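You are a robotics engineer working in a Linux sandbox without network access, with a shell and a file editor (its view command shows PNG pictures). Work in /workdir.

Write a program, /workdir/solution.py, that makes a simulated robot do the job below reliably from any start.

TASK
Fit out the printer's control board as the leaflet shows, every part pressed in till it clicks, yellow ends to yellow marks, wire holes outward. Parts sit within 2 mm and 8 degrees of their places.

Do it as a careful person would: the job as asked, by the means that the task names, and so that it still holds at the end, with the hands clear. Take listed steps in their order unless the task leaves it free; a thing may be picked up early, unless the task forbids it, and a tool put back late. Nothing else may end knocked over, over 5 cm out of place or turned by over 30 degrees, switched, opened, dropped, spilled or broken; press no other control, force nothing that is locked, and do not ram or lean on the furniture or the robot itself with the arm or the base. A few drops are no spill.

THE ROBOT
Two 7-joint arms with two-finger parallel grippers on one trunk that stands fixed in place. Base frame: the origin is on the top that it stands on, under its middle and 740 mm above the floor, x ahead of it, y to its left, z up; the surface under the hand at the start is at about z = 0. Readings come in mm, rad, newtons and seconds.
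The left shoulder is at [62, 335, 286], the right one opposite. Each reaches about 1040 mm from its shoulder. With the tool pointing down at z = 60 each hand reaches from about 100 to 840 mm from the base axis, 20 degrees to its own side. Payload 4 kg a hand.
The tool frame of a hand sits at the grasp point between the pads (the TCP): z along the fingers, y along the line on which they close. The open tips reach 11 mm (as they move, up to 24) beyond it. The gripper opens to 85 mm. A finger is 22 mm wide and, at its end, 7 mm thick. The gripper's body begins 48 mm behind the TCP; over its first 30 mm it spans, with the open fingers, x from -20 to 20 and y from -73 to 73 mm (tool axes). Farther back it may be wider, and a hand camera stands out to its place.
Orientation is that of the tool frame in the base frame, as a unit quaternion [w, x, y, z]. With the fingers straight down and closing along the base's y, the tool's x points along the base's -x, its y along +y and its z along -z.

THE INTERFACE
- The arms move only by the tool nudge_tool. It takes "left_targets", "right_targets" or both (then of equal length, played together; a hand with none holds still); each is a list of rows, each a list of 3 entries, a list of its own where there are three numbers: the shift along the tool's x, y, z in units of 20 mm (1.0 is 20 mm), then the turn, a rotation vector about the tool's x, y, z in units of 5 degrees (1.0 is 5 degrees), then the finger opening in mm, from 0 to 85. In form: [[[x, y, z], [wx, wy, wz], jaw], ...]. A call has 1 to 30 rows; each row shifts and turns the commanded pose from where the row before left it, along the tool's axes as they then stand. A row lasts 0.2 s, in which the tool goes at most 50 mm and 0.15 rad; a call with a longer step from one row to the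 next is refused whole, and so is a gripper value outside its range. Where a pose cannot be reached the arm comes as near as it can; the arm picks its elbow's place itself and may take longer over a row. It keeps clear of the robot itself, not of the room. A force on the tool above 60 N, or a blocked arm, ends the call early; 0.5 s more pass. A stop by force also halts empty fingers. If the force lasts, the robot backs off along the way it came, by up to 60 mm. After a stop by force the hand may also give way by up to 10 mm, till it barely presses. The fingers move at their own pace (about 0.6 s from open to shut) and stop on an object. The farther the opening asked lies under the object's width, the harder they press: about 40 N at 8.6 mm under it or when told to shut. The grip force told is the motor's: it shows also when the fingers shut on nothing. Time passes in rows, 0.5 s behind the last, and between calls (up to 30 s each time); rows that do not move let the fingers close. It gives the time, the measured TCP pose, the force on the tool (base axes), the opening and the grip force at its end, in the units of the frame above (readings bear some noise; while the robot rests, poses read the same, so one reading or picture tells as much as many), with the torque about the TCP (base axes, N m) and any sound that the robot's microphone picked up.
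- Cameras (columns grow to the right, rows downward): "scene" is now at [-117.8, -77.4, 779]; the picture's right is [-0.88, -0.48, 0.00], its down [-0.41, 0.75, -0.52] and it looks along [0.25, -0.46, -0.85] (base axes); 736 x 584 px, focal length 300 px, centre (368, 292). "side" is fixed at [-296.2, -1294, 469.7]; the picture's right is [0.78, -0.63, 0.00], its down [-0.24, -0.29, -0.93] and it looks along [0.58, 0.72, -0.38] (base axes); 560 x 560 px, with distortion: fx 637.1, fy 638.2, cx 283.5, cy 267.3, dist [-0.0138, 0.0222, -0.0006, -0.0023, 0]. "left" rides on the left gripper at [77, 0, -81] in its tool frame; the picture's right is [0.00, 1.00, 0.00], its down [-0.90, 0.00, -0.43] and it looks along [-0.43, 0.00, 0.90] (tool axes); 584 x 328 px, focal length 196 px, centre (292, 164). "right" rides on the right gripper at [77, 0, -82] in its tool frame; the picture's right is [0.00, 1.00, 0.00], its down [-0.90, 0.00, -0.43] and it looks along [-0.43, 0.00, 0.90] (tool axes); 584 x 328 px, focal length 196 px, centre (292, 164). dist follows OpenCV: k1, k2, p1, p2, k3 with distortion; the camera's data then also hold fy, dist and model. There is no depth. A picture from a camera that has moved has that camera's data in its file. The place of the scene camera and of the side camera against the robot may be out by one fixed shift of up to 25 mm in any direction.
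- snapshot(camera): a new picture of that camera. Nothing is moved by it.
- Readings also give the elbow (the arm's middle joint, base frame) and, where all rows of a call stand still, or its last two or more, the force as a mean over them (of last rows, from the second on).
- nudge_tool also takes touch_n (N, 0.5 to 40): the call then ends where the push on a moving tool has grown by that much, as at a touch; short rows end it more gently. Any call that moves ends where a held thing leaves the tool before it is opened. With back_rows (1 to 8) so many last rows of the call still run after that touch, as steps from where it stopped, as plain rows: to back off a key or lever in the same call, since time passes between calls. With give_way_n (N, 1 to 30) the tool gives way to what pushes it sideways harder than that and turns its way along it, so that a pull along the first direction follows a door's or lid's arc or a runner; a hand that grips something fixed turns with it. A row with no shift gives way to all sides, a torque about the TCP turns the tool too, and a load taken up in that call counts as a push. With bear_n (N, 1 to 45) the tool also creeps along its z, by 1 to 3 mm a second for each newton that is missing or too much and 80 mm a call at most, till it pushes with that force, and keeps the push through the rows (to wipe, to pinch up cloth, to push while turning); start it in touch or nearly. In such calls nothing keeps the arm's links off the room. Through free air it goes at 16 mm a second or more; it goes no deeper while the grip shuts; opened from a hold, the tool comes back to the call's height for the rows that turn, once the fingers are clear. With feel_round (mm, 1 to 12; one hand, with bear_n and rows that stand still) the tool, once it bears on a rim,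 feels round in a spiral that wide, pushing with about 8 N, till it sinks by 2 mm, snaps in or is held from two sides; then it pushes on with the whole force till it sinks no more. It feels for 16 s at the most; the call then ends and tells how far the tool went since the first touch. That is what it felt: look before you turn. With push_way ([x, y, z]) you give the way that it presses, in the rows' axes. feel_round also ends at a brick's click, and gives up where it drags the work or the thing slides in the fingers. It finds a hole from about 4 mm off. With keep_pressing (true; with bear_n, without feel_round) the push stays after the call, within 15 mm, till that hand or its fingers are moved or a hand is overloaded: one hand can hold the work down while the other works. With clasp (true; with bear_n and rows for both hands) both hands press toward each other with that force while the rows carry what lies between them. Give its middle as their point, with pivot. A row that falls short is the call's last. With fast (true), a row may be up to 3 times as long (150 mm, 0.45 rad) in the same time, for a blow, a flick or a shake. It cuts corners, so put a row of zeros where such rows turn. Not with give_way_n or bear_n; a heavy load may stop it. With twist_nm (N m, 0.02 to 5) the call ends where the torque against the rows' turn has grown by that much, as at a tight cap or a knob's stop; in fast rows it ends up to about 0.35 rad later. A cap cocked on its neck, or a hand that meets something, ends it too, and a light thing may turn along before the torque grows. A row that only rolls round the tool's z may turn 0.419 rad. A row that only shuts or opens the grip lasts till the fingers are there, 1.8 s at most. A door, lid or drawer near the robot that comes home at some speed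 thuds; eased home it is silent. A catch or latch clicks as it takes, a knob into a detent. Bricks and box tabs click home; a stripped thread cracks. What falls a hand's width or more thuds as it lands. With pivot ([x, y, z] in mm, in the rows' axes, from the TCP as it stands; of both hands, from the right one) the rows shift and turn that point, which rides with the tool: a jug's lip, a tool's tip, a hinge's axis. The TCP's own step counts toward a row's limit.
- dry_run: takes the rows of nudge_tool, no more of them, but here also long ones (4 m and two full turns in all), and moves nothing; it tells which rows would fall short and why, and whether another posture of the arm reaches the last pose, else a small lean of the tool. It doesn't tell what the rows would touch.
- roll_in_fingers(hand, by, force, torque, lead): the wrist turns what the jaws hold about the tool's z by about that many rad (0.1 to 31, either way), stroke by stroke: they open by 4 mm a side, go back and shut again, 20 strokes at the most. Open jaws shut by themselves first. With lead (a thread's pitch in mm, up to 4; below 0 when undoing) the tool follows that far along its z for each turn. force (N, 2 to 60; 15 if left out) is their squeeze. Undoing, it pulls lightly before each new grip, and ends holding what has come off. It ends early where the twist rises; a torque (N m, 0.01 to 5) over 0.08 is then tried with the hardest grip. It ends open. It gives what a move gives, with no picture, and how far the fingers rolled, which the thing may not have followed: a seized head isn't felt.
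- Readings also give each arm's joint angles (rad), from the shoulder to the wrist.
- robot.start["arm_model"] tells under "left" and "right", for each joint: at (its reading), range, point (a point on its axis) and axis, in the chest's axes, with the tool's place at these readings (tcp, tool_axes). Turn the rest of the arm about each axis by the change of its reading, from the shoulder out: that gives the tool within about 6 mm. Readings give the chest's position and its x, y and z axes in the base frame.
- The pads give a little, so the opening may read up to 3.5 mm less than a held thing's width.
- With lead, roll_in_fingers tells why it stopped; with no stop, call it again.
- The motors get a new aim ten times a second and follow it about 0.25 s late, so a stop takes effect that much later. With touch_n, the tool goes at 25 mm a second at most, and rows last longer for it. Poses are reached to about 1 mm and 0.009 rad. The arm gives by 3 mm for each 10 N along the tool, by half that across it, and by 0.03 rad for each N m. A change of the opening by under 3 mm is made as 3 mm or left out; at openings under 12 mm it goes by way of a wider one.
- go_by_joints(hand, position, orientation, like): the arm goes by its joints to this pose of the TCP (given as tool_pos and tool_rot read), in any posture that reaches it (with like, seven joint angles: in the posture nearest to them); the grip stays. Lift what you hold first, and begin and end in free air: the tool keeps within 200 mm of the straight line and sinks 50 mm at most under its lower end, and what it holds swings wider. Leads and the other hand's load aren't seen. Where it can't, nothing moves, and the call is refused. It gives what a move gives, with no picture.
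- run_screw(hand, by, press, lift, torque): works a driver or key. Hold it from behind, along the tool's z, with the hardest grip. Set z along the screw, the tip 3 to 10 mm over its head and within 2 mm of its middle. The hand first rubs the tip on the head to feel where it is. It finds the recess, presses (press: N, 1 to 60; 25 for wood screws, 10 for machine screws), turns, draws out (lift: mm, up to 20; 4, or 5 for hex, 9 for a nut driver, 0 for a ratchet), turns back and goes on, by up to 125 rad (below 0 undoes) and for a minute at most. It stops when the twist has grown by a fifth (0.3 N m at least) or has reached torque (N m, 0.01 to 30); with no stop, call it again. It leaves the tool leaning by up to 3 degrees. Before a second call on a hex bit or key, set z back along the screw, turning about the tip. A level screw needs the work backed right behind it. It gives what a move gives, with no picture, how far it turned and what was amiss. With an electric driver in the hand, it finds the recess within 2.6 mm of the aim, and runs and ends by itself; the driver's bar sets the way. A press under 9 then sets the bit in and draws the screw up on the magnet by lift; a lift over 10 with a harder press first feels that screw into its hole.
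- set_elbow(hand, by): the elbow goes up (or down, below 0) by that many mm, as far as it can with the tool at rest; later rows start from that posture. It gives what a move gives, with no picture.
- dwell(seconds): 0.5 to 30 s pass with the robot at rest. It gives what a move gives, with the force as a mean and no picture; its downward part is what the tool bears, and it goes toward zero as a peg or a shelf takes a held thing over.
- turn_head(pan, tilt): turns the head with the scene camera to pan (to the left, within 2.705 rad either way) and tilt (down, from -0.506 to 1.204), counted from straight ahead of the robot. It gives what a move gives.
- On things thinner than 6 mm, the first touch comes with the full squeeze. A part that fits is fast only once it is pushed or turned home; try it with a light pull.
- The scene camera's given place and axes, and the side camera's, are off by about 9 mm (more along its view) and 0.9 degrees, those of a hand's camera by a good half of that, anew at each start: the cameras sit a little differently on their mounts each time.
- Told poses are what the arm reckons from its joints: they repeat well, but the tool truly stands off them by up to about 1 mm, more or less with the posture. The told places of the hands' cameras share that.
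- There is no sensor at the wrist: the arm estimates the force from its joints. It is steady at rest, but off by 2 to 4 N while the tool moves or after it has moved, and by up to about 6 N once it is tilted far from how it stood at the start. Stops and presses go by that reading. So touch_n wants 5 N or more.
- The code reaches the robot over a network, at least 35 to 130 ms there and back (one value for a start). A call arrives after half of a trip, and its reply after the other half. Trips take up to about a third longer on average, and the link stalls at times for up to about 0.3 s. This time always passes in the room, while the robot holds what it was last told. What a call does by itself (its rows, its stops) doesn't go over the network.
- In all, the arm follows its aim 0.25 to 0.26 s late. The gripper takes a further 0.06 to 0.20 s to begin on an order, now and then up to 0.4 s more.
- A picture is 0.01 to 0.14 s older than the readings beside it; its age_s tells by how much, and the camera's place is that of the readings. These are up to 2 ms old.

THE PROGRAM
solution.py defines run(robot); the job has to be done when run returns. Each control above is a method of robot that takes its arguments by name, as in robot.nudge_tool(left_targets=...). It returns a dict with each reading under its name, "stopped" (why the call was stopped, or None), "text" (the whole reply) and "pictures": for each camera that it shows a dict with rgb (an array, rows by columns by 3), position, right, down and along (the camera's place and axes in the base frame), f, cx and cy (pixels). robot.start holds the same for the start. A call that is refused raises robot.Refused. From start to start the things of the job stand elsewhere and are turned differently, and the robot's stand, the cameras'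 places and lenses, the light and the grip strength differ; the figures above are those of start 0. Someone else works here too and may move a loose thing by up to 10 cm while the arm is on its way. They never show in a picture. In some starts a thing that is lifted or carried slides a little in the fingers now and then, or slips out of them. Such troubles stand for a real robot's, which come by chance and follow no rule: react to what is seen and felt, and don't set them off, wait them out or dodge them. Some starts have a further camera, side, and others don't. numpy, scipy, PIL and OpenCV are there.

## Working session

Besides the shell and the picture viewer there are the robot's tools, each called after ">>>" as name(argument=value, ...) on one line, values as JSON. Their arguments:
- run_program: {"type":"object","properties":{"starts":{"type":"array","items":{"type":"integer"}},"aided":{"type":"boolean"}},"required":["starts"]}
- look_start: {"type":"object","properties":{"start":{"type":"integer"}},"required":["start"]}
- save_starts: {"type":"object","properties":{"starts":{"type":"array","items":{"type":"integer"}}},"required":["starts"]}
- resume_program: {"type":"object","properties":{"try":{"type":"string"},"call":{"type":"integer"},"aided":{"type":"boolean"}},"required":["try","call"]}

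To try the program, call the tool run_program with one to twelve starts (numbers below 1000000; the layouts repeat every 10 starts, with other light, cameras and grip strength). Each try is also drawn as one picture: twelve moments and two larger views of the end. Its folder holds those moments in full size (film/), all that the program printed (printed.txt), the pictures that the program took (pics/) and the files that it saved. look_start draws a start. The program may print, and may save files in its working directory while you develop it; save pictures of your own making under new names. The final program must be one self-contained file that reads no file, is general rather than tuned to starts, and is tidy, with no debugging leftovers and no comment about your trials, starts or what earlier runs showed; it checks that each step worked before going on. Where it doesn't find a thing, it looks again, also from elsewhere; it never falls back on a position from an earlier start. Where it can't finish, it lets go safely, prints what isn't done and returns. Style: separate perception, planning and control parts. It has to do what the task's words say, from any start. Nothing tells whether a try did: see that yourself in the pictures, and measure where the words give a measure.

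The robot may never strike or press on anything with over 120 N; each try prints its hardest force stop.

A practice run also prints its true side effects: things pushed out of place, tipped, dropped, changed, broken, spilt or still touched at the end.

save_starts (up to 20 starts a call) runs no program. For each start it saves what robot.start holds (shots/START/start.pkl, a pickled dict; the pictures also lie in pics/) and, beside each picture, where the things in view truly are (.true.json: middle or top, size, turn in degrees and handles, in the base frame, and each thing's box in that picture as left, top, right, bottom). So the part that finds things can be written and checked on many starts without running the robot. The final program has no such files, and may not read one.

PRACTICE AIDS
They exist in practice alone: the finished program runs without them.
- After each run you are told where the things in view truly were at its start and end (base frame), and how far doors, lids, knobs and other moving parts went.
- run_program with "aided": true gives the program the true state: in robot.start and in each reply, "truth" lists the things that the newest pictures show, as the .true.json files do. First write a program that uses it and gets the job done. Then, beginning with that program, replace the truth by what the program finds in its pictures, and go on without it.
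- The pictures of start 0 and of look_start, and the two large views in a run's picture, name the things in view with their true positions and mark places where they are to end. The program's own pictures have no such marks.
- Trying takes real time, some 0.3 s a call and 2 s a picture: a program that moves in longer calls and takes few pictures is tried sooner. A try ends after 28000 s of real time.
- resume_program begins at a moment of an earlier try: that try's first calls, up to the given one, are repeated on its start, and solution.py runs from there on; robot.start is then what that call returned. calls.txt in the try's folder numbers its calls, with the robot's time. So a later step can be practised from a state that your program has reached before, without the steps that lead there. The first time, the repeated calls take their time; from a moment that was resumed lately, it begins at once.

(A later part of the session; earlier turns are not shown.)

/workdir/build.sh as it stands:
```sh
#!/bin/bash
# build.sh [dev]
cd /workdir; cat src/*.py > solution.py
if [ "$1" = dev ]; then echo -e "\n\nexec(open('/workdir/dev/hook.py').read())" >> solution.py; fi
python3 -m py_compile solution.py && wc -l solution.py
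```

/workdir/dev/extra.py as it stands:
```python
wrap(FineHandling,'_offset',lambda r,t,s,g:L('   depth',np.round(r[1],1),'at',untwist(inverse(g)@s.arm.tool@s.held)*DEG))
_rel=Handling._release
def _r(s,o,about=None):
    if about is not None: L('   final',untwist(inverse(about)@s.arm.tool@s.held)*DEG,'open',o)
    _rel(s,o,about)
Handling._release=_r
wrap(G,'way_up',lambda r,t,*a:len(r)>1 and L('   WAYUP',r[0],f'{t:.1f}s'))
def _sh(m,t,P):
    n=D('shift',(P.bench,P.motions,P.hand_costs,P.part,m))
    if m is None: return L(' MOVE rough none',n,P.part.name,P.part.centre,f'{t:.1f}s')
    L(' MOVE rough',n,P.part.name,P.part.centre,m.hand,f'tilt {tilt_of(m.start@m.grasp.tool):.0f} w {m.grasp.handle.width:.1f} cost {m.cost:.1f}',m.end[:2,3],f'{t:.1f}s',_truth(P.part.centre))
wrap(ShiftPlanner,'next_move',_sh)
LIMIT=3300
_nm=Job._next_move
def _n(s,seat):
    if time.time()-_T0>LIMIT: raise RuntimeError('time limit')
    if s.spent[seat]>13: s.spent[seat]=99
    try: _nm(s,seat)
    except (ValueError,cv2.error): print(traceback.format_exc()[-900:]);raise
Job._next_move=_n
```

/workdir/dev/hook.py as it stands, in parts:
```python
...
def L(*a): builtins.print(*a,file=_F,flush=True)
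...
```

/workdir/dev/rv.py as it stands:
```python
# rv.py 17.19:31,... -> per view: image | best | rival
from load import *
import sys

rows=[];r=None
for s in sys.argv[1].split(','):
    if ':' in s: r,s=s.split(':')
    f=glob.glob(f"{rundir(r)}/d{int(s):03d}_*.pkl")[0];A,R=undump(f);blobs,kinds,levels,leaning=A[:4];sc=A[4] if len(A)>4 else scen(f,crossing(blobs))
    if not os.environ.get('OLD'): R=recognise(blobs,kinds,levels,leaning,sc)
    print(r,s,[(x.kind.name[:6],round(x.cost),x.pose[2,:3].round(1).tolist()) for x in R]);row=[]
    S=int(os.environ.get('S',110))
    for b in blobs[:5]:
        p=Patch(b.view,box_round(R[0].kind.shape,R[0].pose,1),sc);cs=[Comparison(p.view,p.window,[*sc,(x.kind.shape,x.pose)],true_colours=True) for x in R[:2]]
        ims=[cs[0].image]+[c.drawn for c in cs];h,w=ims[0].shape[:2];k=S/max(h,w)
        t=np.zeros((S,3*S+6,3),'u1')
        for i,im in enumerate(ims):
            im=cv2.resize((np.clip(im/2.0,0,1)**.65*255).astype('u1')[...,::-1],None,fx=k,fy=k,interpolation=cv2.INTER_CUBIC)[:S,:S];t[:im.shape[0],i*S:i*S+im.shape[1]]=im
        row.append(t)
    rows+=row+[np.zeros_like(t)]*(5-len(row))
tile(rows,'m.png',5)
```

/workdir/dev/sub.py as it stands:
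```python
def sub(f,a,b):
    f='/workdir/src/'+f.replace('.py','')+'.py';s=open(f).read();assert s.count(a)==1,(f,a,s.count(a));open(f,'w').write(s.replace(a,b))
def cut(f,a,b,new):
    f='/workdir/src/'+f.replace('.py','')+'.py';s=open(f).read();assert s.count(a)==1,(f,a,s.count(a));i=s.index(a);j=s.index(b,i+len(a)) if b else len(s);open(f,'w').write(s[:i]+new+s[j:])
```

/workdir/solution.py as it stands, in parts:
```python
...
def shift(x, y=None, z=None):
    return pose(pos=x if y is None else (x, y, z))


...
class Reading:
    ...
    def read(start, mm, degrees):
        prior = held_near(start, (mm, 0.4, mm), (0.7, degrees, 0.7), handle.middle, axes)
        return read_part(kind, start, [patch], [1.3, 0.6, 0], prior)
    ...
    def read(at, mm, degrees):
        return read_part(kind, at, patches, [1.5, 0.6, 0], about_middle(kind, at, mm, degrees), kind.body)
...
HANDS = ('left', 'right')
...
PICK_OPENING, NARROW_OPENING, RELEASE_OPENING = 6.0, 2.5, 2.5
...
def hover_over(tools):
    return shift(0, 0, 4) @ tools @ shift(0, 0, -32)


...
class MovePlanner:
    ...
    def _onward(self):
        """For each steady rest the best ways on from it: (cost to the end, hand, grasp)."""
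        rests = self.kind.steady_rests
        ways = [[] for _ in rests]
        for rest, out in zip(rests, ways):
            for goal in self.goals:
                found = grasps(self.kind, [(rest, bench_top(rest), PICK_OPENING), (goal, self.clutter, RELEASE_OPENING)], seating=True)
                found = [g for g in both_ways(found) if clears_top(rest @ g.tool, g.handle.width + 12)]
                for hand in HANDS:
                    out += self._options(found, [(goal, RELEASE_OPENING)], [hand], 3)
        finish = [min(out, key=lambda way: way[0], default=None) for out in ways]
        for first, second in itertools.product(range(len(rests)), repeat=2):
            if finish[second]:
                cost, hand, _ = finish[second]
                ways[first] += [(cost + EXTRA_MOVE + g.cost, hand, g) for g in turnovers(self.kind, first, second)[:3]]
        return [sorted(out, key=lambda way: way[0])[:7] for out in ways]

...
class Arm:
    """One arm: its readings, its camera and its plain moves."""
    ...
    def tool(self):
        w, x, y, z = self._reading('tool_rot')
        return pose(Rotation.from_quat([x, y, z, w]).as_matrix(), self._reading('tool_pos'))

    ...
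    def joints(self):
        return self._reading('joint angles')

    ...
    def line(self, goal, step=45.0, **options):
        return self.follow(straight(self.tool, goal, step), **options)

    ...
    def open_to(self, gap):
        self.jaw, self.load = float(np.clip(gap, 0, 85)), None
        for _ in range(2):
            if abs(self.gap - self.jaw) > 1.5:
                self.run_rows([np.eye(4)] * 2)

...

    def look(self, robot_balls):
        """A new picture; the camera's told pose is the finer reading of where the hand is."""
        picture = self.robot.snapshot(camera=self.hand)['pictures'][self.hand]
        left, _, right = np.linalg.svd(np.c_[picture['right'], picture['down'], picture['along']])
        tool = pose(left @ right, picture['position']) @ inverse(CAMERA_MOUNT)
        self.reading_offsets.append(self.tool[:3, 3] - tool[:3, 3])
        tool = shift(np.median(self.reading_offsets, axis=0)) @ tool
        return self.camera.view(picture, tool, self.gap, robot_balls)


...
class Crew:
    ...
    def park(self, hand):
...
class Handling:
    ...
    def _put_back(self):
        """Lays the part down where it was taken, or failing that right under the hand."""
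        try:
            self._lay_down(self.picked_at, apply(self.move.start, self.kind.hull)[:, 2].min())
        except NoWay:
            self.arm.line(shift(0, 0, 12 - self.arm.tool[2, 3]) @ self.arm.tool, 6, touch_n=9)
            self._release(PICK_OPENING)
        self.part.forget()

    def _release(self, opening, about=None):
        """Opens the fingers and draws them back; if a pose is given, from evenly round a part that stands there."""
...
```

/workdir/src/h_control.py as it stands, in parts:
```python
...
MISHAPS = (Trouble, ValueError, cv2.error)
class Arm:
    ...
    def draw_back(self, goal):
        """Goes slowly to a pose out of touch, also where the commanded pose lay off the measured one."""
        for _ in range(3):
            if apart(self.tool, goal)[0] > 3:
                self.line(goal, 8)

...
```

View /workdir/pics/m.png

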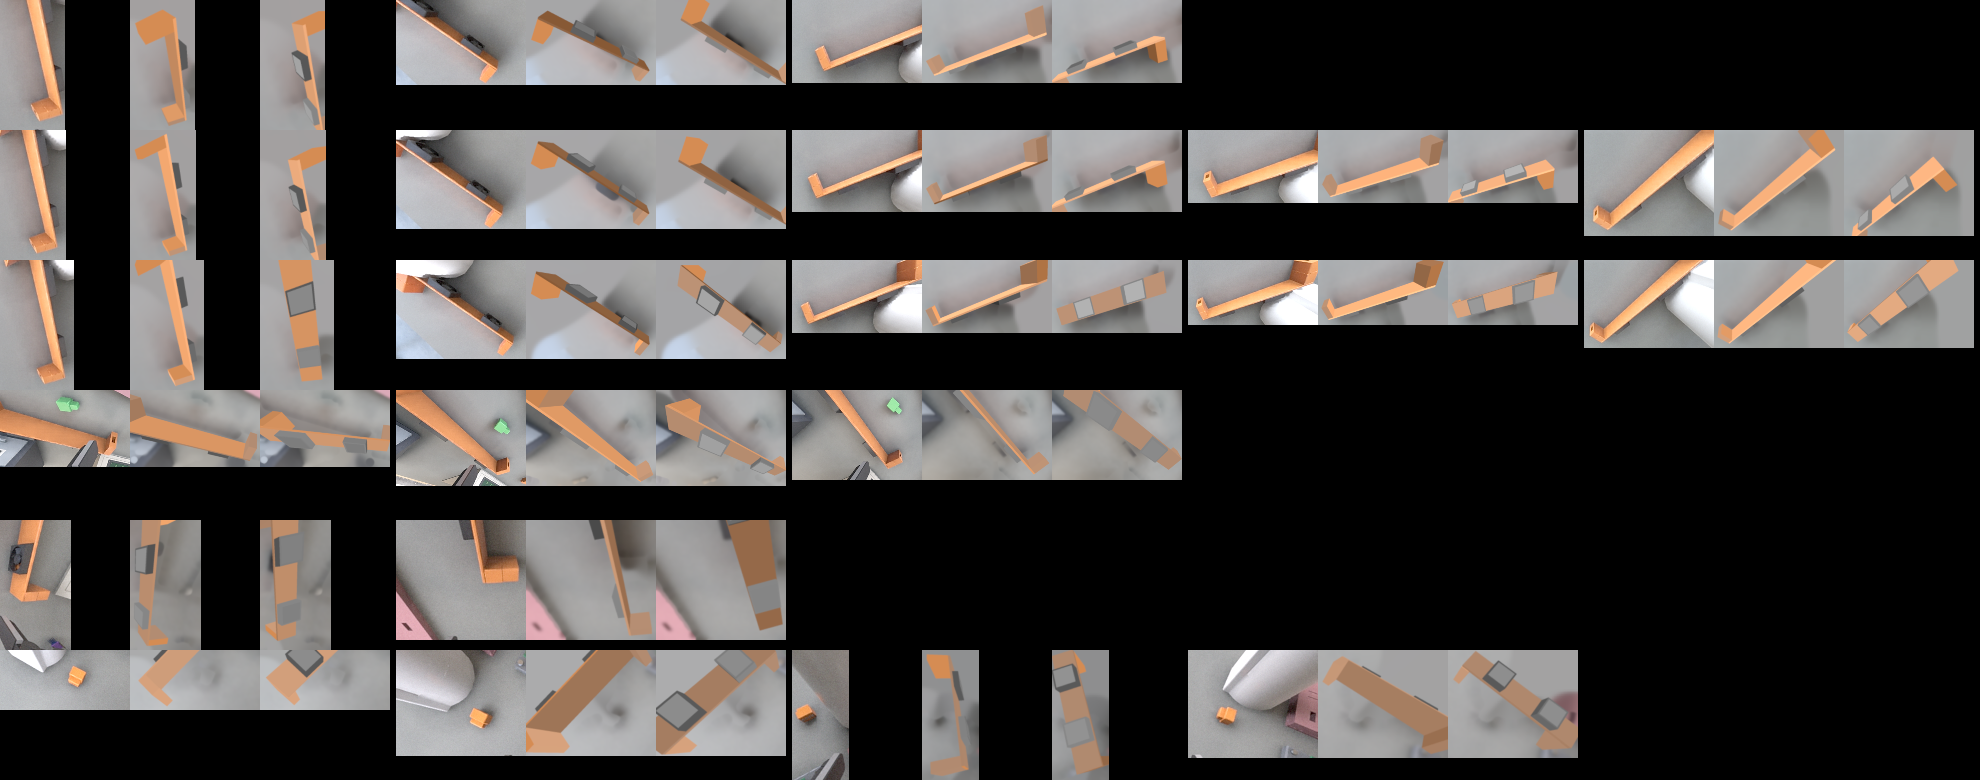

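```bash
cd /workdir; cat > /tmp/e.py <<'EOF'
exec(open('/workdir/dev/sub.py').read())
sub('h_control','''    def look(self, robot_balls):''','''    def let_go(self):
        """Lowers what the hand holds till it touches down, and leaves it there."""
        self.line(shift(0, 0, 12 - self.tool[2, 3]) @ self.tool, 6, touch_n=9)
        self.open_to(self.gap + 2 * PICK_OPENING)
        self.draw_back(hover_over(self.tool))

    def look(self, robot_balls):''')
sub('j_work','''            self.arm.line(shift(0, 0, 12 - self.arm.tool[2, 3]) @ self.arm.tool, 6, touch_n=9)
            self._release(PICK_OPENING)
''','''            self.arm.let_go()
''')
sub('j_work','''        for hand in HANDS:
            with contextlib.suppress(*MISHAPS):
                self.crew.park(hand)
''','''        for hand, arm in self.crew.arms.items():
            with contextlib.suppress(*MISHAPS):
                if arm.load is not None:
                    arm.let_go()
                self.crew.park(hand)
''')
EOF
python3 /tmp/e.py
cat >> dev/extra.py <<'EOF'
_gj=Arm._go_by_joints
def _g(s,q):
    q0=s.joints;n=_S['calls'];r=_gj(s,q)
    if _S['calls']>n+1 or np.abs(s.joints-q).max()>0.45: L('    JOINTS',s.hand,'refused' if _S['calls']>n+1 else 'other',q0.round(2).tolist(),q.round(2).tolist(),s.joints.round(2).tolist(),s.gap)
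    return r
Arm._go_by_joints=_g
EOF
sed -i 's/^import sys$/import sys\nfrom t_rec import scen/' dev/rv.py
./build.sh dev; python3 -m pyflakes solution.py 2>/dev/null | head; grep -n "CAL" runs/017_start16/log.txt | cut -c1-200
```

```text
3131 solution.py
43:  CAL d001_cal [16.3 -4.3 -2.3 -1.3 -0.8  0.3] board [ 195.8 -534.3   35.     0.1   -0.1   -0.4] 0.45 7.9s
44:  CAL d002_cal [ 10.6 -11.3  -2.2  -2.    1.1  -1.5] board [ 194.7 -538.7   27.2    0.2    0.1    2. ] 0.45 7.3s
865:  CAL d126_cal [-0.4 -0.6 11.5 -0.3 -0.2 -1.1] board [ 194.9 -532.4   26.5    0.2    0.2    1. ] 0.6 4.9s
866:  CAL d127_cal [-0.   0.4 12.4 -0.3 -0.3 -0.6] board [ 194.6 -531.2   25.8    0.1    0.1    0.5] 0.6 4.2s
```

>>> run_program(starts=[20,21,22,23,24,25,26,27,28,29], aided=true)

```text
start 20: the program ran to its end; ended at 1968 s after 1074 calls; force stops 0; side effects: none; picture: runs/019_start20/film.png
truly, at the start (base frame, mm): stepper driver middle [417.0, -192.0, 7.0], turned 49.0 degrees; stepper driver middle [424.0, -365.0, 7.0], turned 24.0 degrees; stepper driver middle [408.0, -408.0, 11.0], turned 83.0 degrees; stepper driver middle [322.0, -328.0, 11.0], turned 50.0 degrees; extruder driver middle [333.0, -113.0, 7.0], turned -85.0 degrees; blade fuse middle [375.0, -690.0, 3.0], turned 108.0 degrees; blade fuse middle [358.0, -498.0, 3.0], turned -17.0 degrees; blade fuse middle [182.0, -902.0, 3.0], turned -89.0 degrees; wide terminal block middle [367.0, -305.0, 7.0], turned -101.0 degrees; wide terminal block middle [89.0, -889.0, 7.0], turned 110.0 degrees; narrow terminal block middle [114.0, -608.0, 6.0], turned 147.0 degrees; narrow terminal block middle [347.0, -608.0, 6.0], turned 30.0 degrees; plug-in relay middle [92.0, -133.0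, 8.0], turned -164.0 degrees; radio module middle [46.0, -510.0, 8.0], turned 140.0 degrees; fan bridge middle [383.0, -822.0, 16.0], turned -95.0 degrees; thing middle [555.0, -20.0, 83.0], turned 90.0 degrees
truly, at the end (base frame, mm): stepper driver middle [281.0, -480.0, 40.0], turned -90.0 degrees; stepper driver middle [281.0, -420.0, 40.0], turned -89.0 degrees; stepper driver middle [281.0, -450.0, 40.0], turned -89.0 degrees; stepper driver middle [281.0, -510.0, 40.0], turned -90.0 degrees; extruder driver middle [281.0, -540.0, 40.0], turned -90.0 degrees; blade fuse middle [241.0, -402.0, 38.0], turned -90.0 degrees; blade fuse middle [241.0, -426.0, 38.0], turned -90.0 degrees; blade fuse middle [241.0, -450.0, 38.0], turned -90.0 degrees; wide terminal block middle [197.0, -414.0, 39.0], turned -90.0 degrees; wide terminal block middle [197.0, -458.0, 39.0], turned -90.0 degrees; narrow terminal block middle [197.0, -502.0, 39.0], turned -90.0 degrees; narrow terminal block middle [197.0, -542.0, 39.0], turned -90.0 degrees; radio module middle [241.0, -550.0, 36.0], turned -90.0 degrees; fan bridge middle [281.0, -480.0, 46.0], turned -90.0 degrees; parts holder middle [220.0, -720.0, 7.0], turned -90.0 degrees
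All parts are fitted.
real 2 troubles 1493s cpu 216s sim 1968s views 208 calls 1074 mem 363

start 21: the program ran to its end; ended at 2705 s after 1307 calls; force stops 0; side effects: none; picture: runs/019_start21/film.png
truly, at the start (base frame, mm): stepper driver middle [218.0, -186.0, 7.0], turned -101.0 degrees; stepper driver middle [55.0, -91.0, 7.0], turned 119.0 degrees; stepper driver middle [431.0, -813.0, 11.0], turned -129.0 degrees; stepper driver middle [19.0, -624.0, 11.0], turned -20.0 degrees; extruder driver middle [345.0, -246.0, 7.0], turned 77.0 degrees; blade fuse middle [343.0, -751.0, 3.0], turned -54.0 degrees; blade fuse middle [256.0, -383.0, 3.0], turned 179.0 degrees; blade fuse middle [261.0, -810.0, 3.0], turned -92.0 degrees; wide terminal block middle [32.0, -414.0, 7.0], turned 93.0 degrees; wide terminal block middle [113.0, -662.0, 7.0], turned -99.0 degrees; narrow terminal block middle [5.0, -539.0, 6.0], turned 94.0 degrees; narrow terminal block middle [366.0, -820.0, 6.0], turned 19.0 degrees; plug-in relay middle [349.0, -496.0, 8.0], turned -48.0 degrees; radio module middle [46.0, -569.0, 8.0], turned 148.0 degrees; fan bridge middle [329.0, -624.0, 16.0], turned -87.0 degrees; thing middle [505.0, -70.0, 83.0], turned 90.0 degrees
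truly, at the end (base frame, mm): stepper driver middle [231.0, -530.0, 40.0], turned -90.0 degrees; stepper driver middle [231.0, -500.0, 40.0], turned -91.0 degrees; stepper driver middle [431.0, -813.0, 11.0], turned -129.0 degrees; stepper driver middle [231.0, -470.0, 40.0], turned -89.0 degrees; extruder driver middle [231.0, -590.0, 40.0], turned -90.0 degrees; blade fuse middle [192.0, -452.0, 38.0], turned -90.0 degrees; blade fuse middle [192.0, -476.0, 39.0], turned -90.0 degrees; blade fuse middle [191.0, -500.0, 38.0], turned -90.0 degrees; wide terminal block middle [147.0, -508.0, 39.0], turned -91.0 degrees; wide terminal block middle [147.0, -464.0, 39.0], turned -90.0 degrees; narrow terminal block middle [147.0, -592.0, 39.0], turned -91.0 degrees; narrow terminal block middle [147.0, -552.0, 39.0], turned -90.0 degrees; plug-in relay middle [189.0, -560.0, 39.0], turned -89.0 degrees; radio module middle [191.0, -600.0, 36.0], turned -90.0 degrees; fan bridge middle [231.0, -530.0, 46.0], turned 90.0 degrees; parts holder middle [170.0, -770.0, 7.0], turned -90.0 degrees
Not fitted: Z2 (stepper driver)
real 11 troubles 1988s cpu 392s sim 2705s views 267 calls 1307 mem 408

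start 22: the program ran to its end; ended at 3631 s after 1849 calls; force stops 0; side effects: none; picture: runs/019_start22/film.png
truly, at the start (base frame, mm): stepper driver middle [373.0, -98.0, 7.0], turned 26.0 degrees; stepper driver middle [372.0, -69.0, 7.0], turned -14.0 degrees; stepper driver middle [130.0, -297.0, 11.0], turned -73.0 degrees; stepper driver middle [346.0, -282.0, 11.0], turned -130.0 degrees; extruder driver middle [126.0, 142.0, 7.0], turned 161.0 degrees; blade fuse middle [148.0, -395.0, 3.0], turned 29.0 degrees; blade fuse middle [127.0, -42.0, 3.0], turned -173.0 degrees; blade fuse middle [96.0, -395.0, 3.0], turned 143.0 degrees; wide terminal block middle [98.0, -122.0, 7.0], turned 68.0 degrees; wide terminal block middle [450.0, -563.0, 7.0], turned -34.0 degrees; narrow terminal block middle [389.0, -181.0, 6.0], turned 104.0 degrees; narrow terminal block middle [355.0, -655.0, 6.0], turned 152.0 degrees; plug-in relay middle [133.0, -190.0, 8.0], turned 79.0 degrees; fan bridge middle [334.0, -499.0, 20.0], turned -90.0 degrees; leaflet middle [555.0, -186.0, 133.0], turned -100.0 degrees; parts holder middle [220.0, -40.0, 7.0], turned -90.0 degrees
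truly, at the end (base frame, mm): stepper driver middle [249.0, -288.0, 33.0], turned -165.0 degrees; stepper driver middle [281.0, -250.0, 40.0], turned -90.0 degrees; stepper driver middle [281.0, -310.0, 40.0], turned -90.0 degrees; stepper driver middle [281.0, -280.0, 40.0], turned -89.0 degrees; extruder driver middle [281.0, -340.0, 40.0], turned -91.0 degrees; blade fuse middle [241.0, -202.0, 38.0], turned 90.0 degrees; blade fuse middle [241.0, -226.0, 38.0], turned 90.0 degrees; blade fuse middle [241.0, -250.0, 38.0], turned 90.0 degrees; wide terminal block middle [197.0, -258.0, 39.0], turned -89.0 degrees; wide terminal block middle [197.0, -214.0, 39.0], turned -89.0 degrees; narrow terminal block middle [197.0, -342.0, 39.0], turned -90.0 degrees; narrow terminal block middle [197.0, -302.0, 39.0], turned -90.0 degrees; plug-in relay middle [239.0, -310.0, 39.0], turned 91.0 degrees; radio module middle [241.0, -350.0, 36.0], turned -90.0 degrees; fan bridge middle [281.0, -280.0, 46.0], turned 90.0 degrees; fan duct middle [305.0, 771.0, 7.0], turned -90.0 degrees
Not fitted: X (stepper driver)
real 7 troubles 2348s cpu 338s sim 3631s views 410 calls 1849 mem 370

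start 23: the program ran to its end; ended at 2331 s after 1245 calls; force stops 0; side effects: none; picture: runs/019_start23/film.png
truly, at the start (base frame, mm): stepper driver middle [65.0, -97.0, 7.0], turned 60.0 degrees; stepper driver middle [399.0, -196.0, 7.0], turned 65.0 degrees; stepper driver middle [349.0, -131.0, 11.0], turned 84.0 degrees; stepper driver middle [78.0, -144.0, 11.0], turned 159.0 degrees; extruder driver middle [100.0, 106.0, 7.0], turned -18.0 degrees; blade fuse middle [361.0, -349.0, 3.0], turned 127.0 degrees; blade fuse middle [337.0, -35.0, 3.0], turned 133.0 degrees; wide terminal block middle [222.0, -58.0, 10.0], turned 151.0 degrees; wide terminal block middle [299.0, -343.0, 7.0], turned -35.0 degrees; narrow terminal block middle [387.0, 7.0, 6.0], turned -88.0 degrees; narrow terminal block middle [354.0, -287.0, 6.0], turned -6.0 degrees; plug-in relay middle [106.0, -208.0, 8.0], turned 90.0 degrees; radio module middle [62.0, -198.0, 8.0], turned -70.0 degrees; fan bridge middle [319.0, -482.0, 16.0], turned 89.0 degrees; thing middle [525.0, -620.0, 83.0], turned 90.0 degrees; leaflet middle [538.0, -89.0, 133.0], turned -85.0 degrees
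truly, at the end (base frame, mm): stepper driver middle [281.0, -210.0, 40.0], turned -90.0 degrees; stepper driver middle [281.0, -120.0, 40.0], turned -90.0 degrees; stepper driver middle [281.0, -150.0, 40.0], turned -89.0 degrees; stepper driver middle [281.0, -180.0, 40.0], turned -90.0 degrees; extruder driver middle [281.0, -240.0, 40.0], turned -91.0 degrees; blade fuse middle [241.0, -102.0, 38.0], turned 90.0 degrees; blade fuse middle [241.0, -126.0, 38.0], turned 90.0 degrees; blade fuse middle [241.0, -150.0, 38.0], turned 90.0 degrees; wide terminal block middle [197.0, -158.0, 39.0], turned -90.0 degrees; wide terminal block middle [197.0, -114.0, 39.0], turned -90.0 degrees; narrow terminal block middle [197.0, -202.0, 39.0], turned -89.0 degrees; narrow terminal block middle [197.0, -242.0, 39.0], turned -90.0 degrees; plug-in relay middle [239.0, -210.0, 39.0], turned 90.0 degrees; radio module middle [241.0, -250.0, 37.0], turned -89.0 degrees; fan bridge middle [281.0, -180.0, 46.0], turned 90.0 degrees; broken fan middle [305.0, 600.0, 8.0], turned -102.0 degrees
All parts are fitted.
real 4 troubles 1670s cpu 230s sim 2331s views 231 calls 1245 mem 398

start 24: the program ran to its end; ended at 3947 s after 2043 calls; force stops 0; side effects: none; picture: runs/019_start24/film.png
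truly, at the start (base frame, mm): stepper driver middle [185.0, -63.0, 13.0], turned 71.0 degrees; stepper driver middle [289.0, 10.0, 7.0], turned 148.0 degrees; stepper driver middle [81.0, -32.0, 11.0], turned 149.0 degrees; stepper driver middle [316.0, -261.0, 15.0], turned 115.0 degrees; extruder driver middle [312.0, 124.0, 7.0], turned -70.0 degrees; blade fuse middle [351.0, -561.0, 3.0], turned -81.0 degrees; blade fuse middle [373.0, 135.0, 3.0], turned -115.0 degrees; blade fuse middle [220.0, -543.0, 3.0], turned -169.0 degrees; wide terminal block middle [360.0, -193.0, 7.0], turned -138.0 degrees; wide terminal block middle [171.0, -570.0, 7.0], turned 66.0 degrees; narrow terminal block middle [321.0, 200.0, 6.0], turned 174.0 degrees; narrow terminal block middle [362.0, -291.0, 6.0], turned 155.0 degrees; plug-in relay middle [103.0, 136.0, 8.0], turned -55.0 degrees; radio module middle [140.0, -112.0, 8.0], turned -90.0 degrees; fan bridge middle [360.0, -428.0, 16.0], turned 75.0 degrees; thing middle [524.0, -620.0, 83.0], turned 90.0 degrees
truly, at the end (base frame, mm): stepper driver middle [281.0, -150.0, 40.0], turned -90.0 degrees; stepper driver middle [281.0, -210.0, 40.0], turned -90.0 degrees; stepper driver middle [281.0, -120.0, 40.0], turned -91.0 degrees; stepper driver middle [281.0, -180.0, 40.0], turned -90.0 degrees; extruder driver middle [281.0, -240.0, 40.0], turned -90.0 degrees; blade fuse middle [241.0, -102.0, 38.0], turned 90.0 degrees; blade fuse middle [241.0, -126.0, 38.0], turned 90.0 degrees; blade fuse middle [241.0, -150.0, 38.0], turned 90.0 degrees; wide terminal block middle [384.0, -160.0, 7.0], turned -149.0 degrees; wide terminal block middle [197.0, -158.0, 39.0], turned -90.0 degrees; narrow terminal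 block middle [197.0, -202.0, 39.0], turned -90.0 degrees; narrow terminal block middle [197.0, -242.0, 39.0], turned -90.0 degrees; plug-in relay middle [239.0, -210.0, 39.0], turned 90.0 degrees; radio module middle [241.0, -250.0, 36.0], turned -90.0 degrees; fan bridge middle [281.0, -180.0, 46.0], turned 90.0 degrees; fan duct middle [305.0, 870.0, 7.0], turned -90.0 degrees
Not fitted: 10A (10 A fuse), POWER (wide terminal block)
real 8 troubles 2399s cpu 387s sim 3946s views 459 calls 2043 mem 423

start 25: the program ran to its end; ended at 3718 s after 2010 calls; force stops 0; side effects: none; picture: runs/019_start25/film.png
truly, at the start (base frame, mm): stepper driver middle [88.0, -97.0, 7.0], turned -170.0 degrees; stepper driver middle [141.0, -421.0, 15.0], turned 41.0 degrees; stepper driver middle [63.0, -581.0, 11.0], turned 127.0 degrees; stepper driver middle [39.0, -777.0, 11.0], turned -99.0 degrees; extruder driver middle [-13.0, -227.0, 7.0], turned 139.0 degrees; blade fuse middle [277.0, -384.0, 3.0], turned 17.0 degrees; blade fuse middle [27.0, -169.0, 3.0], turned 122.0 degrees; blade fuse middle [29.0, -821.0, 3.0], turned 142.0 degrees; wide terminal block middle [306.0, -585.0, 7.0], turned -86.0 degrees; wide terminal block middle [75.0, -702.0, 7.0], turned -127.0 degrees; narrow terminal block middle [-16.0, -365.0, 6.0], turned -20.0 degrees; narrow terminal block middle [269.0, -791.0, 6.0], turned 111.0 degrees; plug-in relay middle [320.0, -397.0, 8.0], turned 175.0 degrees; radio module middle [57.0, -513.0, 8.0], turned -116.0 degrees; fan bridge middle [320.0, -797.0, 16.0], turned 90.0 degrees; thing middle [505.0, -70.0, 83.0], turned 90.0 degrees
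truly, at the end (base frame, mm): stepper driver middle [231.0, -500.0, 40.0], turned -90.0 degrees; stepper driver middle [231.0, -470.0, 40.0], turned -89.0 degrees; stepper driver middle [231.0, -560.0, 40.0], turned -90.0 degrees; stepper driver middle [231.0, -530.0, 40.0], turned -90.0 degrees; extruder driver middle [295.0, -862.0, 7.0], turned 153.0 degrees; blade fuse middle [191.0, -452.0, 38.0], turned -90.0 degrees; blade fuse middle [191.0, -476.0, 39.0], turned -90.0 degrees; blade fuse middle [191.0, -500.0, 38.0], turned -90.0 degrees; wide terminal block middle [147.0, -464.0, 39.0], turned -90.0 degrees; wide terminal block middle [147.0, -508.0, 39.0], turned -90.0 degrees; narrow terminal block middle [-74.0, -344.0, 6.0], turned -21.0 degrees; narrow terminal block middle [147.0, -552.0, 39.0], turned -90.0 degrees; plug-in relay middle [189.0, -560.0, 39.0], turned -90.0 degrees; radio module middle [191.0, -600.0, 37.0], turned -91.0 degrees; fan bridge middle [231.0, -530.0, 46.0], turned 90.0 degrees; parts holder middle [170.0, -770.0, 7.0], turned -90.0 degrees
Not fitted: E (extruder driver), FAN (narrow terminal block)
real 7 troubles 2330s cpu 332s sim 3718s views 496 calls 2010 mem 355

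start 26: the program ran to its end; ended at 1997 s after 1027 calls; force stops 0; side effects: none; picture: runs/019_start26/film.png
truly, at the start (base frame, mm): stepper driver middle [239.0, -309.0, 7.0], turned 153.0 degrees; stepper driver middle [54.0, -410.0, 7.0], turned 51.0 degrees; stepper driver middle [52.0, -470.0, 11.0], turned 41.0 degrees; stepper driver middle [346.0, -506.0, 11.0], turned -74.0 degrees; extruder driver middle [272.0, -255.0, 7.0], turned -98.0 degrees; blade fuse middle [64.0, -521.0, 3.0], turned 17.0 degrees; blade fuse middle [306.0, -630.0, 3.0], turned 50.0 degrees; blade fuse middle [203.0, -652.0, 6.0], turned -70.0 degrees; wide terminal block middle [299.0, -418.0, 7.0], turned 137.0 degrees; wide terminal block middle [41.0, -746.0, 7.0], turned -100.0 degrees; narrow terminal block middle [4.0, -570.0, 6.0], turned -2.0 degrees; narrow terminal block middle [19.0, -667.0, 6.0], turned -91.0 degrees; plug-in relay middle [279.0, -490.0, 8.0], turned -84.0 degrees; radio module middle [270.0, -584.0, 12.0], turned 165.0 degrees; fan bridge middle [320.0, -752.0, 16.0], turned -85.0 degrees; thing middle [505.0, -70.0, 83.0], turned 90.0 degrees
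truly, at the end (base frame, mm): stepper driver middle [231.0, -470.0, 40.0], turned -90.0 degrees; stepper driver middle [231.0, -530.0, 40.0], turned -90.0 degrees; stepper driver middle [231.0, -500.0, 40.0], turned -90.0 degrees; stepper driver middle [231.0, -560.0, 40.0], turned -89.0 degrees; extruder driver middle [231.0, -590.0, 40.0], turned -90.0 degrees; blade fuse middle [191.0, -452.0, 38.0], turned -90.0 degrees; blade fuse middle [191.0, -476.0, 38.0], turned -90.0 degrees; blade fuse middle [191.0, -500.0, 38.0], turned -90.0 degrees; wide terminal block middle [147.0, -464.0, 39.0], turned -89.0 degrees; wide terminal block middle [147.0, -508.0, 39.0], turned -90.0 degrees; narrow terminal block middle [147.0, -592.0, 39.0], turned -89.0 degrees; narrow terminal block middle [147.0, -552.0, 39.0], turned -91.0 degrees; plug-in relay middle [189.0, -560.0, 39.0], turned -90.0 degrees; radio module middle [191.0, -600.0, 36.0], turned -89.0 degrees; fan bridge middle [231.0, -530.0, 46.0], turned 90.0 degrees; parts holder middle [170.0, -770.0, 7.0], turned -90.0 degrees
All parts are fitted.
real 0 troubles 1532s cpu 260s sim 1997s views 206 calls 1027 mem 426

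start 27: the program ran to its end; ended at 3886 s after 1979 calls; force stops 0; side effects: none; picture: runs/019_start27/film.png
truly, at the start (base frame, mm): stepper driver middle [106.0, 161.0, 7.0], turned -85.0 degrees; stepper driver middle [398.0, 40.0, 7.0], turned 85.0 degrees; stepper driver middle [326.0, -113.0, 11.0], turned 131.0 degrees; stepper driver middle [439.0, -415.0, 11.0], turned -122.0 degrees; extruder driver middle [109.0, 2.0, 7.0], turned 119.0 degrees; blade fuse middle [298.0, -466.0, 3.0], turned 92.0 degrees; blade fuse middle [147.0, -167.0, 3.0], turned -135.0 degrees; blade fuse middle [375.0, -451.0, 3.0], turned 93.0 degrees; wide terminal block middle [394.0, -123.0, 7.0], turned -136.0 degrees; wide terminal block middle [105.0, -210.0, 7.0], turned 154.0 degrees; narrow terminal block middle [329.0, 102.0, 6.0], turned -55.0 degrees; narrow terminal block middle [355.0, -174.0, 6.0], turned -107.0 degrees; plug-in relay middle [93.0, 45.0, 8.0], turned -19.0 degrees; radio module middle [389.0, -334.0, 8.0], turned -31.0 degrees; fan bridge middle [43.0, -482.0, 16.0], turned -93.0 degrees; thing middle [524.0, -620.0, 83.0], turned 90.0 degrees
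truly, at the end (base frame, mm): stepper driver middle [281.0, -150.0, 40.0], turned -90.0 degrees; stepper driver middle [281.0, -210.0, 40.0], turned -89.0 degrees; stepper driver middle [450.0, -103.0, 12.0], turned -170.0 degrees; stepper driver middle [281.0, -180.0, 40.0], turned -90.0 degrees; extruder driver middle [281.0, -240.0, 40.0], turned -90.0 degrees; blade fuse middle [241.0, -102.0, 38.0], turned 90.0 degrees; blade fuse middle [241.0, -126.0, 38.0], turned 90.0 degrees; blade fuse middle [241.0, -150.0, 38.0], turned 90.0 degrees; wide terminal block middle [197.0, -158.0, 39.0], turned -90.0 degrees; wide terminal block middle [197.0, -114.0, 39.0], turned -90.0 degrees; narrow terminal block middle [197.0, -202.0, 39.0], turned -90.0 degrees; narrow terminal block middle [197.0, -242.0, 39.0], turned -90.0 degrees; plug-in relay middle [239.0, -210.0, 39.0], turned 90.0 degrees; radio module middle [532.0, -361.0, 10.0], turned 8.0 degrees; fan bridge middle [281.0, -180.0, 46.0], turned -90.0 degrees; new fan middle [205.0, 600.0, 8.0], turned -82.0 degrees
Not fitted: X (stepper driver), RADIO (radio module)
real 10 troubles 2543s cpu 400s sim 3886s views 433 calls 1979 mem 396

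start 28: the program ran to its end; ended at 2174 s after 1108 calls; force stops 0; side effects: none; picture: runs/019_start28/film.png
truly, at the start (base frame, mm): stepper driver middle [355.0, -41.0, 7.0], turned 164.0 degrees; stepper driver middle [134.0, -71.0, 7.0], turned 16.0 degrees; stepper driver middle [207.0, -310.0, 11.0], turned -170.0 degrees; stepper driver middle [117.0, -147.0, 11.0], turned -22.0 degrees; extruder driver middle [112.0, -222.0, 7.0], turned -85.0 degrees; blade fuse middle [380.0, -485.0, 3.0], turned 90.0 degrees; blade fuse middle [303.0, -69.0, 11.0], turned 176.0 degrees; blade fuse middle [350.0, -167.0, 3.0], turned 79.0 degrees; wide terminal block middle [405.0, -190.0, 7.0], turned -110.0 degrees; wide terminal block middle [396.0, -340.0, 7.0], turned -104.0 degrees; narrow terminal block middle [129.0, -265.0, 6.0], turned -10.0 degrees; narrow terminal block middle [141.0, -385.0, 6.0], turned -74.0 degrees; plug-in relay middle [131.0, 171.0, 8.0], turned 29.0 degrees; radio module middle [337.0, -287.0, 8.0], turned 90.0 degrees; fan bridge middle [307.0, -430.0, 20.0], turned -85.0 degrees; thing middle [525.0, -620.0, 83.0], turned 90.0 degrees
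truly, at the end (base frame, mm): stepper driver middle [281.0, -150.0, 40.0], turned -90.0 degrees; stepper driver middle [281.0, -210.0, 40.0], turned -90.0 degrees; stepper driver middle [281.0, -120.0, 40.0], turned -90.0 degrees; stepper driver middle [281.0, -180.0, 40.0], turned -90.0 degrees; extruder driver middle [281.0, -240.0, 40.0], turned -89.0 degrees; blade fuse middle [241.0, -102.0, 38.0], turned 90.0 degrees; blade fuse middle [241.0, -126.0, 38.0], turned 90.0 degrees; blade fuse middle [241.0, -150.0, 38.0], turned 90.0 degrees; wide terminal block middle [197.0, -158.0, 39.0], turned -90.0 degrees; wide terminal block middle [197.0, -114.0, 39.0], turned -90.0 degrees; narrow terminal block middle [197.0, -202.0, 39.0], turned -90.0 degrees; narrow terminal block middle [197.0, -242.0, 39.0], turned -90.0 degrees; plug-in relay middle [239.0, -210.0, 39.0], turned 89.0 degrees; radio module middle [241.0, -250.0, 36.0], turned -90.0 degrees; fan bridge middle [281.0, -180.0, 46.0], turned 90.0 degrees; new fan middle [205.0, 600.0, 8.0], turned -82.0 degrees
All parts are fitted.
real 0 troubles 1534s cpu 225s sim 2174s views 205 calls 1108 mem 372

start 29: the program ran to its end; ended at 5667 s after 2737 calls; force stops 0; side effects: board radio is still touched; picture: runs/019_start29/film.png
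truly, at the start (base frame, mm): stepper driver middle [336.0, -83.0, 7.0], turned -161.0 degrees; stepper driver middle [62.0, -26.0, 7.0], turned -135.0 degrees; stepper driver middle [395.0, -118.0, 11.0], turned 44.0 degrees; stepper driver middle [329.0, -255.0, 11.0], turned -117.0 degrees; extruder driver middle [151.0, -114.0, 7.0], turned 76.0 degrees; blade fuse middle [251.0, -604.0, 3.0], turned -84.0 degrees; blade fuse middle [347.0, 13.0, 3.0], turned 165.0 degrees; blade fuse middle [44.0, -252.0, 3.0], turned -162.0 degrees; wide terminal block middle [334.0, 141.0, 7.0], turned -4.0 degrees; wide terminal block middle [385.0, -252.0, 7.0], turned 122.0 degrees; narrow terminal block middle [306.0, 75.0, 6.0], turned 87.0 degrees; narrow terminal block middle [358.0, -185.0, 6.0], turned 154.0 degrees; plug-in relay middle [141.0, 207.0, 8.0], turned 74.0 degrees; radio module middle [243.0, -350.0, 16.0], turned 89.0 degrees; fan bridge middle [371.0, -547.0, 16.0], turned -72.0 degrees; leaflet middle [541.0, -163.0, 133.0], turned -94.0 degrees
truly, at the end (base frame, mm): stepper driver middle [281.0, -180.0, 40.0], turned -90.0 degrees; stepper driver middle [63.0, -25.0, 7.0], turned -135.0 degrees; stepper driver middle [61.0, -268.0, 7.0], turned 31.0 degrees; stepper driver middle [281.0, -150.0, 40.0], turned -90.0 degrees; extruder driver middle [281.0, -240.0, 40.0], turned -91.0 degrees; blade fuse middle [241.0, -102.0, 38.0], turned 90.0 degrees; blade fuse middle [241.0, -126.0, 38.0], turned 90.0 degrees; blade fuse middle [44.0, -252.0, 3.0], turned -162.0 degrees; wide terminal block middle [334.0, 141.0, 7.0], turned -4.0 degrees; wide terminal block middle [385.0, -252.0, 7.0], turned 122.0 degrees; narrow terminal block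 middle [28.0, -55.0, 7.0], turned 12.0 degrees; narrow terminal block middle [197.0, -242.0, 39.0], turned -90.0 degrees; plug-in relay middle [239.0, -210.0, 39.0], turned -90.0 degrees; radio module middle [172.0, 740.0, 353.0], turned 90.0 degrees; fan bridge middle [371.0, -547.0, 16.0], turned -72.0 degrees; parts holder middle [152.0, 615.0, 16.0], turned -80.0 degrees
Not fitted: Z2 (stepper driver), X (stepper driver), 20A (20 A fuse), RADIO (radio module), HOT END (narrow terminal block), BED (wide terminal block), POWER (wide terminal block), FANS (fan bridge)
Traceback (most recent call last):
  File "<string>", line 87, in run
  File "solution.py", line 3124, in run
    job.work()
    ~~~~~~~~^^
  File "solution.py", line 3040, in work
    self._next_move(seat)
    ~~~~~~~~~~~~~~~^^^^^^
  File "<string>", line 16, in _n
RuntimeError: time limit

real 23 troubles 3686s cpu 463s sim 5667s views 607 calls 2737 mem 344
```

```bash
cd /workdir; for s in 20 21 22 23 24 25 27 29; do echo "== $s"; grep -n '!!!' runs/019_start$s/log.txt | grep -v "real \|All parts" | cut -c1-170; done; cat dev/lg
```

```text
== 20
934:!!! RADIO: the radio module did not click in
1003:!!! RADIO: the radio module did not click in
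== 21
155:!!! X: the stepper driver did not click in
259:!!! X: no grasp was found for the stepper driver
467:!!! Z1: no grasp was found for the stepper driver
558:!!! Z2: no grasp was found for the stepper driver
577:!!! Z2: no grasp was found for the stepper driver
604:!!! Z2: no grasp was found for the stepper driver
623:!!! Z2: no grasp was found for the stepper driver
646:!!! Z2: no grasp was found for the stepper driver
656:!!! Z2: no grasp was found for the stepper driver
995:!!! RELAY: the relay did not click in
1110:!!! RELAY: the relay did not click in
1737:!!! Not fitted: Z2 (stepper driver)
== 22
169:!!! Z2: the right hand lost its part
211:!!! Z2: the stepper driver no longer lies as it was seen
517:!!! Y: the left hand lost its part
1066:!!! X: no stepper driver was found
1333:!!! X: no stepper driver was found
1601:!!! RELAY: the relay did not click in
2187:!!! FANS: the fan bridge did not click in
2254:!!! Not fitted: X (stepper driver)
== 23
105:!!! E: the right hand lost its part
507:!!! X: the right hand lost its part
1169:!!! FAN: the narrow terminal block did not click in
1384:!!! BED: the right hand lost its part
== 24
500:!!! X: the right hand lost its part
813:!!! 10A: the left hand lost its part
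1129:!!! 10A: no 10 A fuse was found
1370:!!! 10A: no 10 A fuse was found
1531:!!! FAN: the right hand lost its part
1702:!!! BED: the right hand lost its part
2055:!!! POWER: no wide terminal block was found
2292:!!! POWER: no wide terminal block was found
2434:!!! Not fitted: 10A (10 A fuse), POWER (wide terminal block)
== 25
350:!!! Z2: the right hand lost its part
589:!!! E: the right hand lost its part
822:!!! E: no extruder driver was found
1042:!!! E: no extruder driver was found
1541:!!! FAN: the right hand lost its part
1920:!!! FAN: no narrow terminal block was found
2180:!!! FAN: no narrow terminal block was found
2348:!!! Not fitted: E (extruder driver), FAN (narrow terminal block)
== 27
477:!!! Y: the left hand lost its part
516:!!! Y: the right hand lost its part
879:!!! X: no stepper driver was found
1088:!!! X: no stepper driver was found
1401:!!! RELAY: the right hand found no way to [122.  35.  56.]
1404:!!! RELAY: the right hand found no way to [119.  36.  58.]
1544:!!! RADIO: the left hand lost its part
1754:!!! RADIO: no radio module was found
1981:!!! RADIO: no radio module was found
2012:!!! FAN: the right hand lost its part
2379:!!! Not fitted: X (stepper driver), RADIO (radio module)
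== 29
105:!!! E: the right hand lost its part
360:!!! Z2: the stepper driver did not click in
434:!!! Z2: the left hand lost its part
482:!!! Z2: the left hand lost its part
578:!!! Z2: the stepper driver did not click in
677:!!! Z1: the stepper driver did not click in
773:!!! Z1: the stepper driver did not click in
1379:!!! X: no stepper driver was found
1599:!!! X: no stepper driver was found
1618:!!! 20A: no grasp was found for the 20 A fuse
1644:!!! 20A: no grasp was found for the 20 A fuse
1667:!!! 20A: no grasp was found for the 20 A fuse
1697:!!! 20A: no grasp was found for the 20 A fuse
1720:!!! 20A: no grasp was found for the 20 A fuse
1748:!!! 20A: no grasp was found for the 20 A fuse
1971:!!! RADIO: the left hand lost its part
2214:!!! RADIO: no radio module was found
2478:!!! RADIO: no radio module was found
2505:!!! FAN: the right hand lost its part
2572:!!! FAN: the right hand lost its part
2624:!!! FAN: the right hand lost its part
3142:!!! HOT END: no narrow terminal block was found
3149:!!! Not fitted: Z2 (stepper driver), X (stepper driver), 20A (20 A fuse), RADIO (radio module), HOT END (narrow terminal block), BED (wide terminal block), POWER (wi
3150:!!! Traceback (most recent call last):
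#!/bin/bash
# lg 18.10 from to
r=${1%.*};s=${1#*.}
sed -n "$2,$3p" /workdir/runs/$(printf %03d $r)_start$s/log.txt | grep -v " swing<\|_views<_any\|open_to<\| park<" | sed -e 's/  */ /g' -e 's/\[ /[/g' -e 's/ \]/]/g' -e "s/{'touch_n': \([0-9]*\)}/t\1/" -e 's/stopped in row [0-9]* ([a-z]* hand)/STOP/' -e 's/: the force on the tool changed by.*}//' -e 's/<carry_out//' -e 's/np.float[0-9]*//g' | cut -c1-${W:-210}
```

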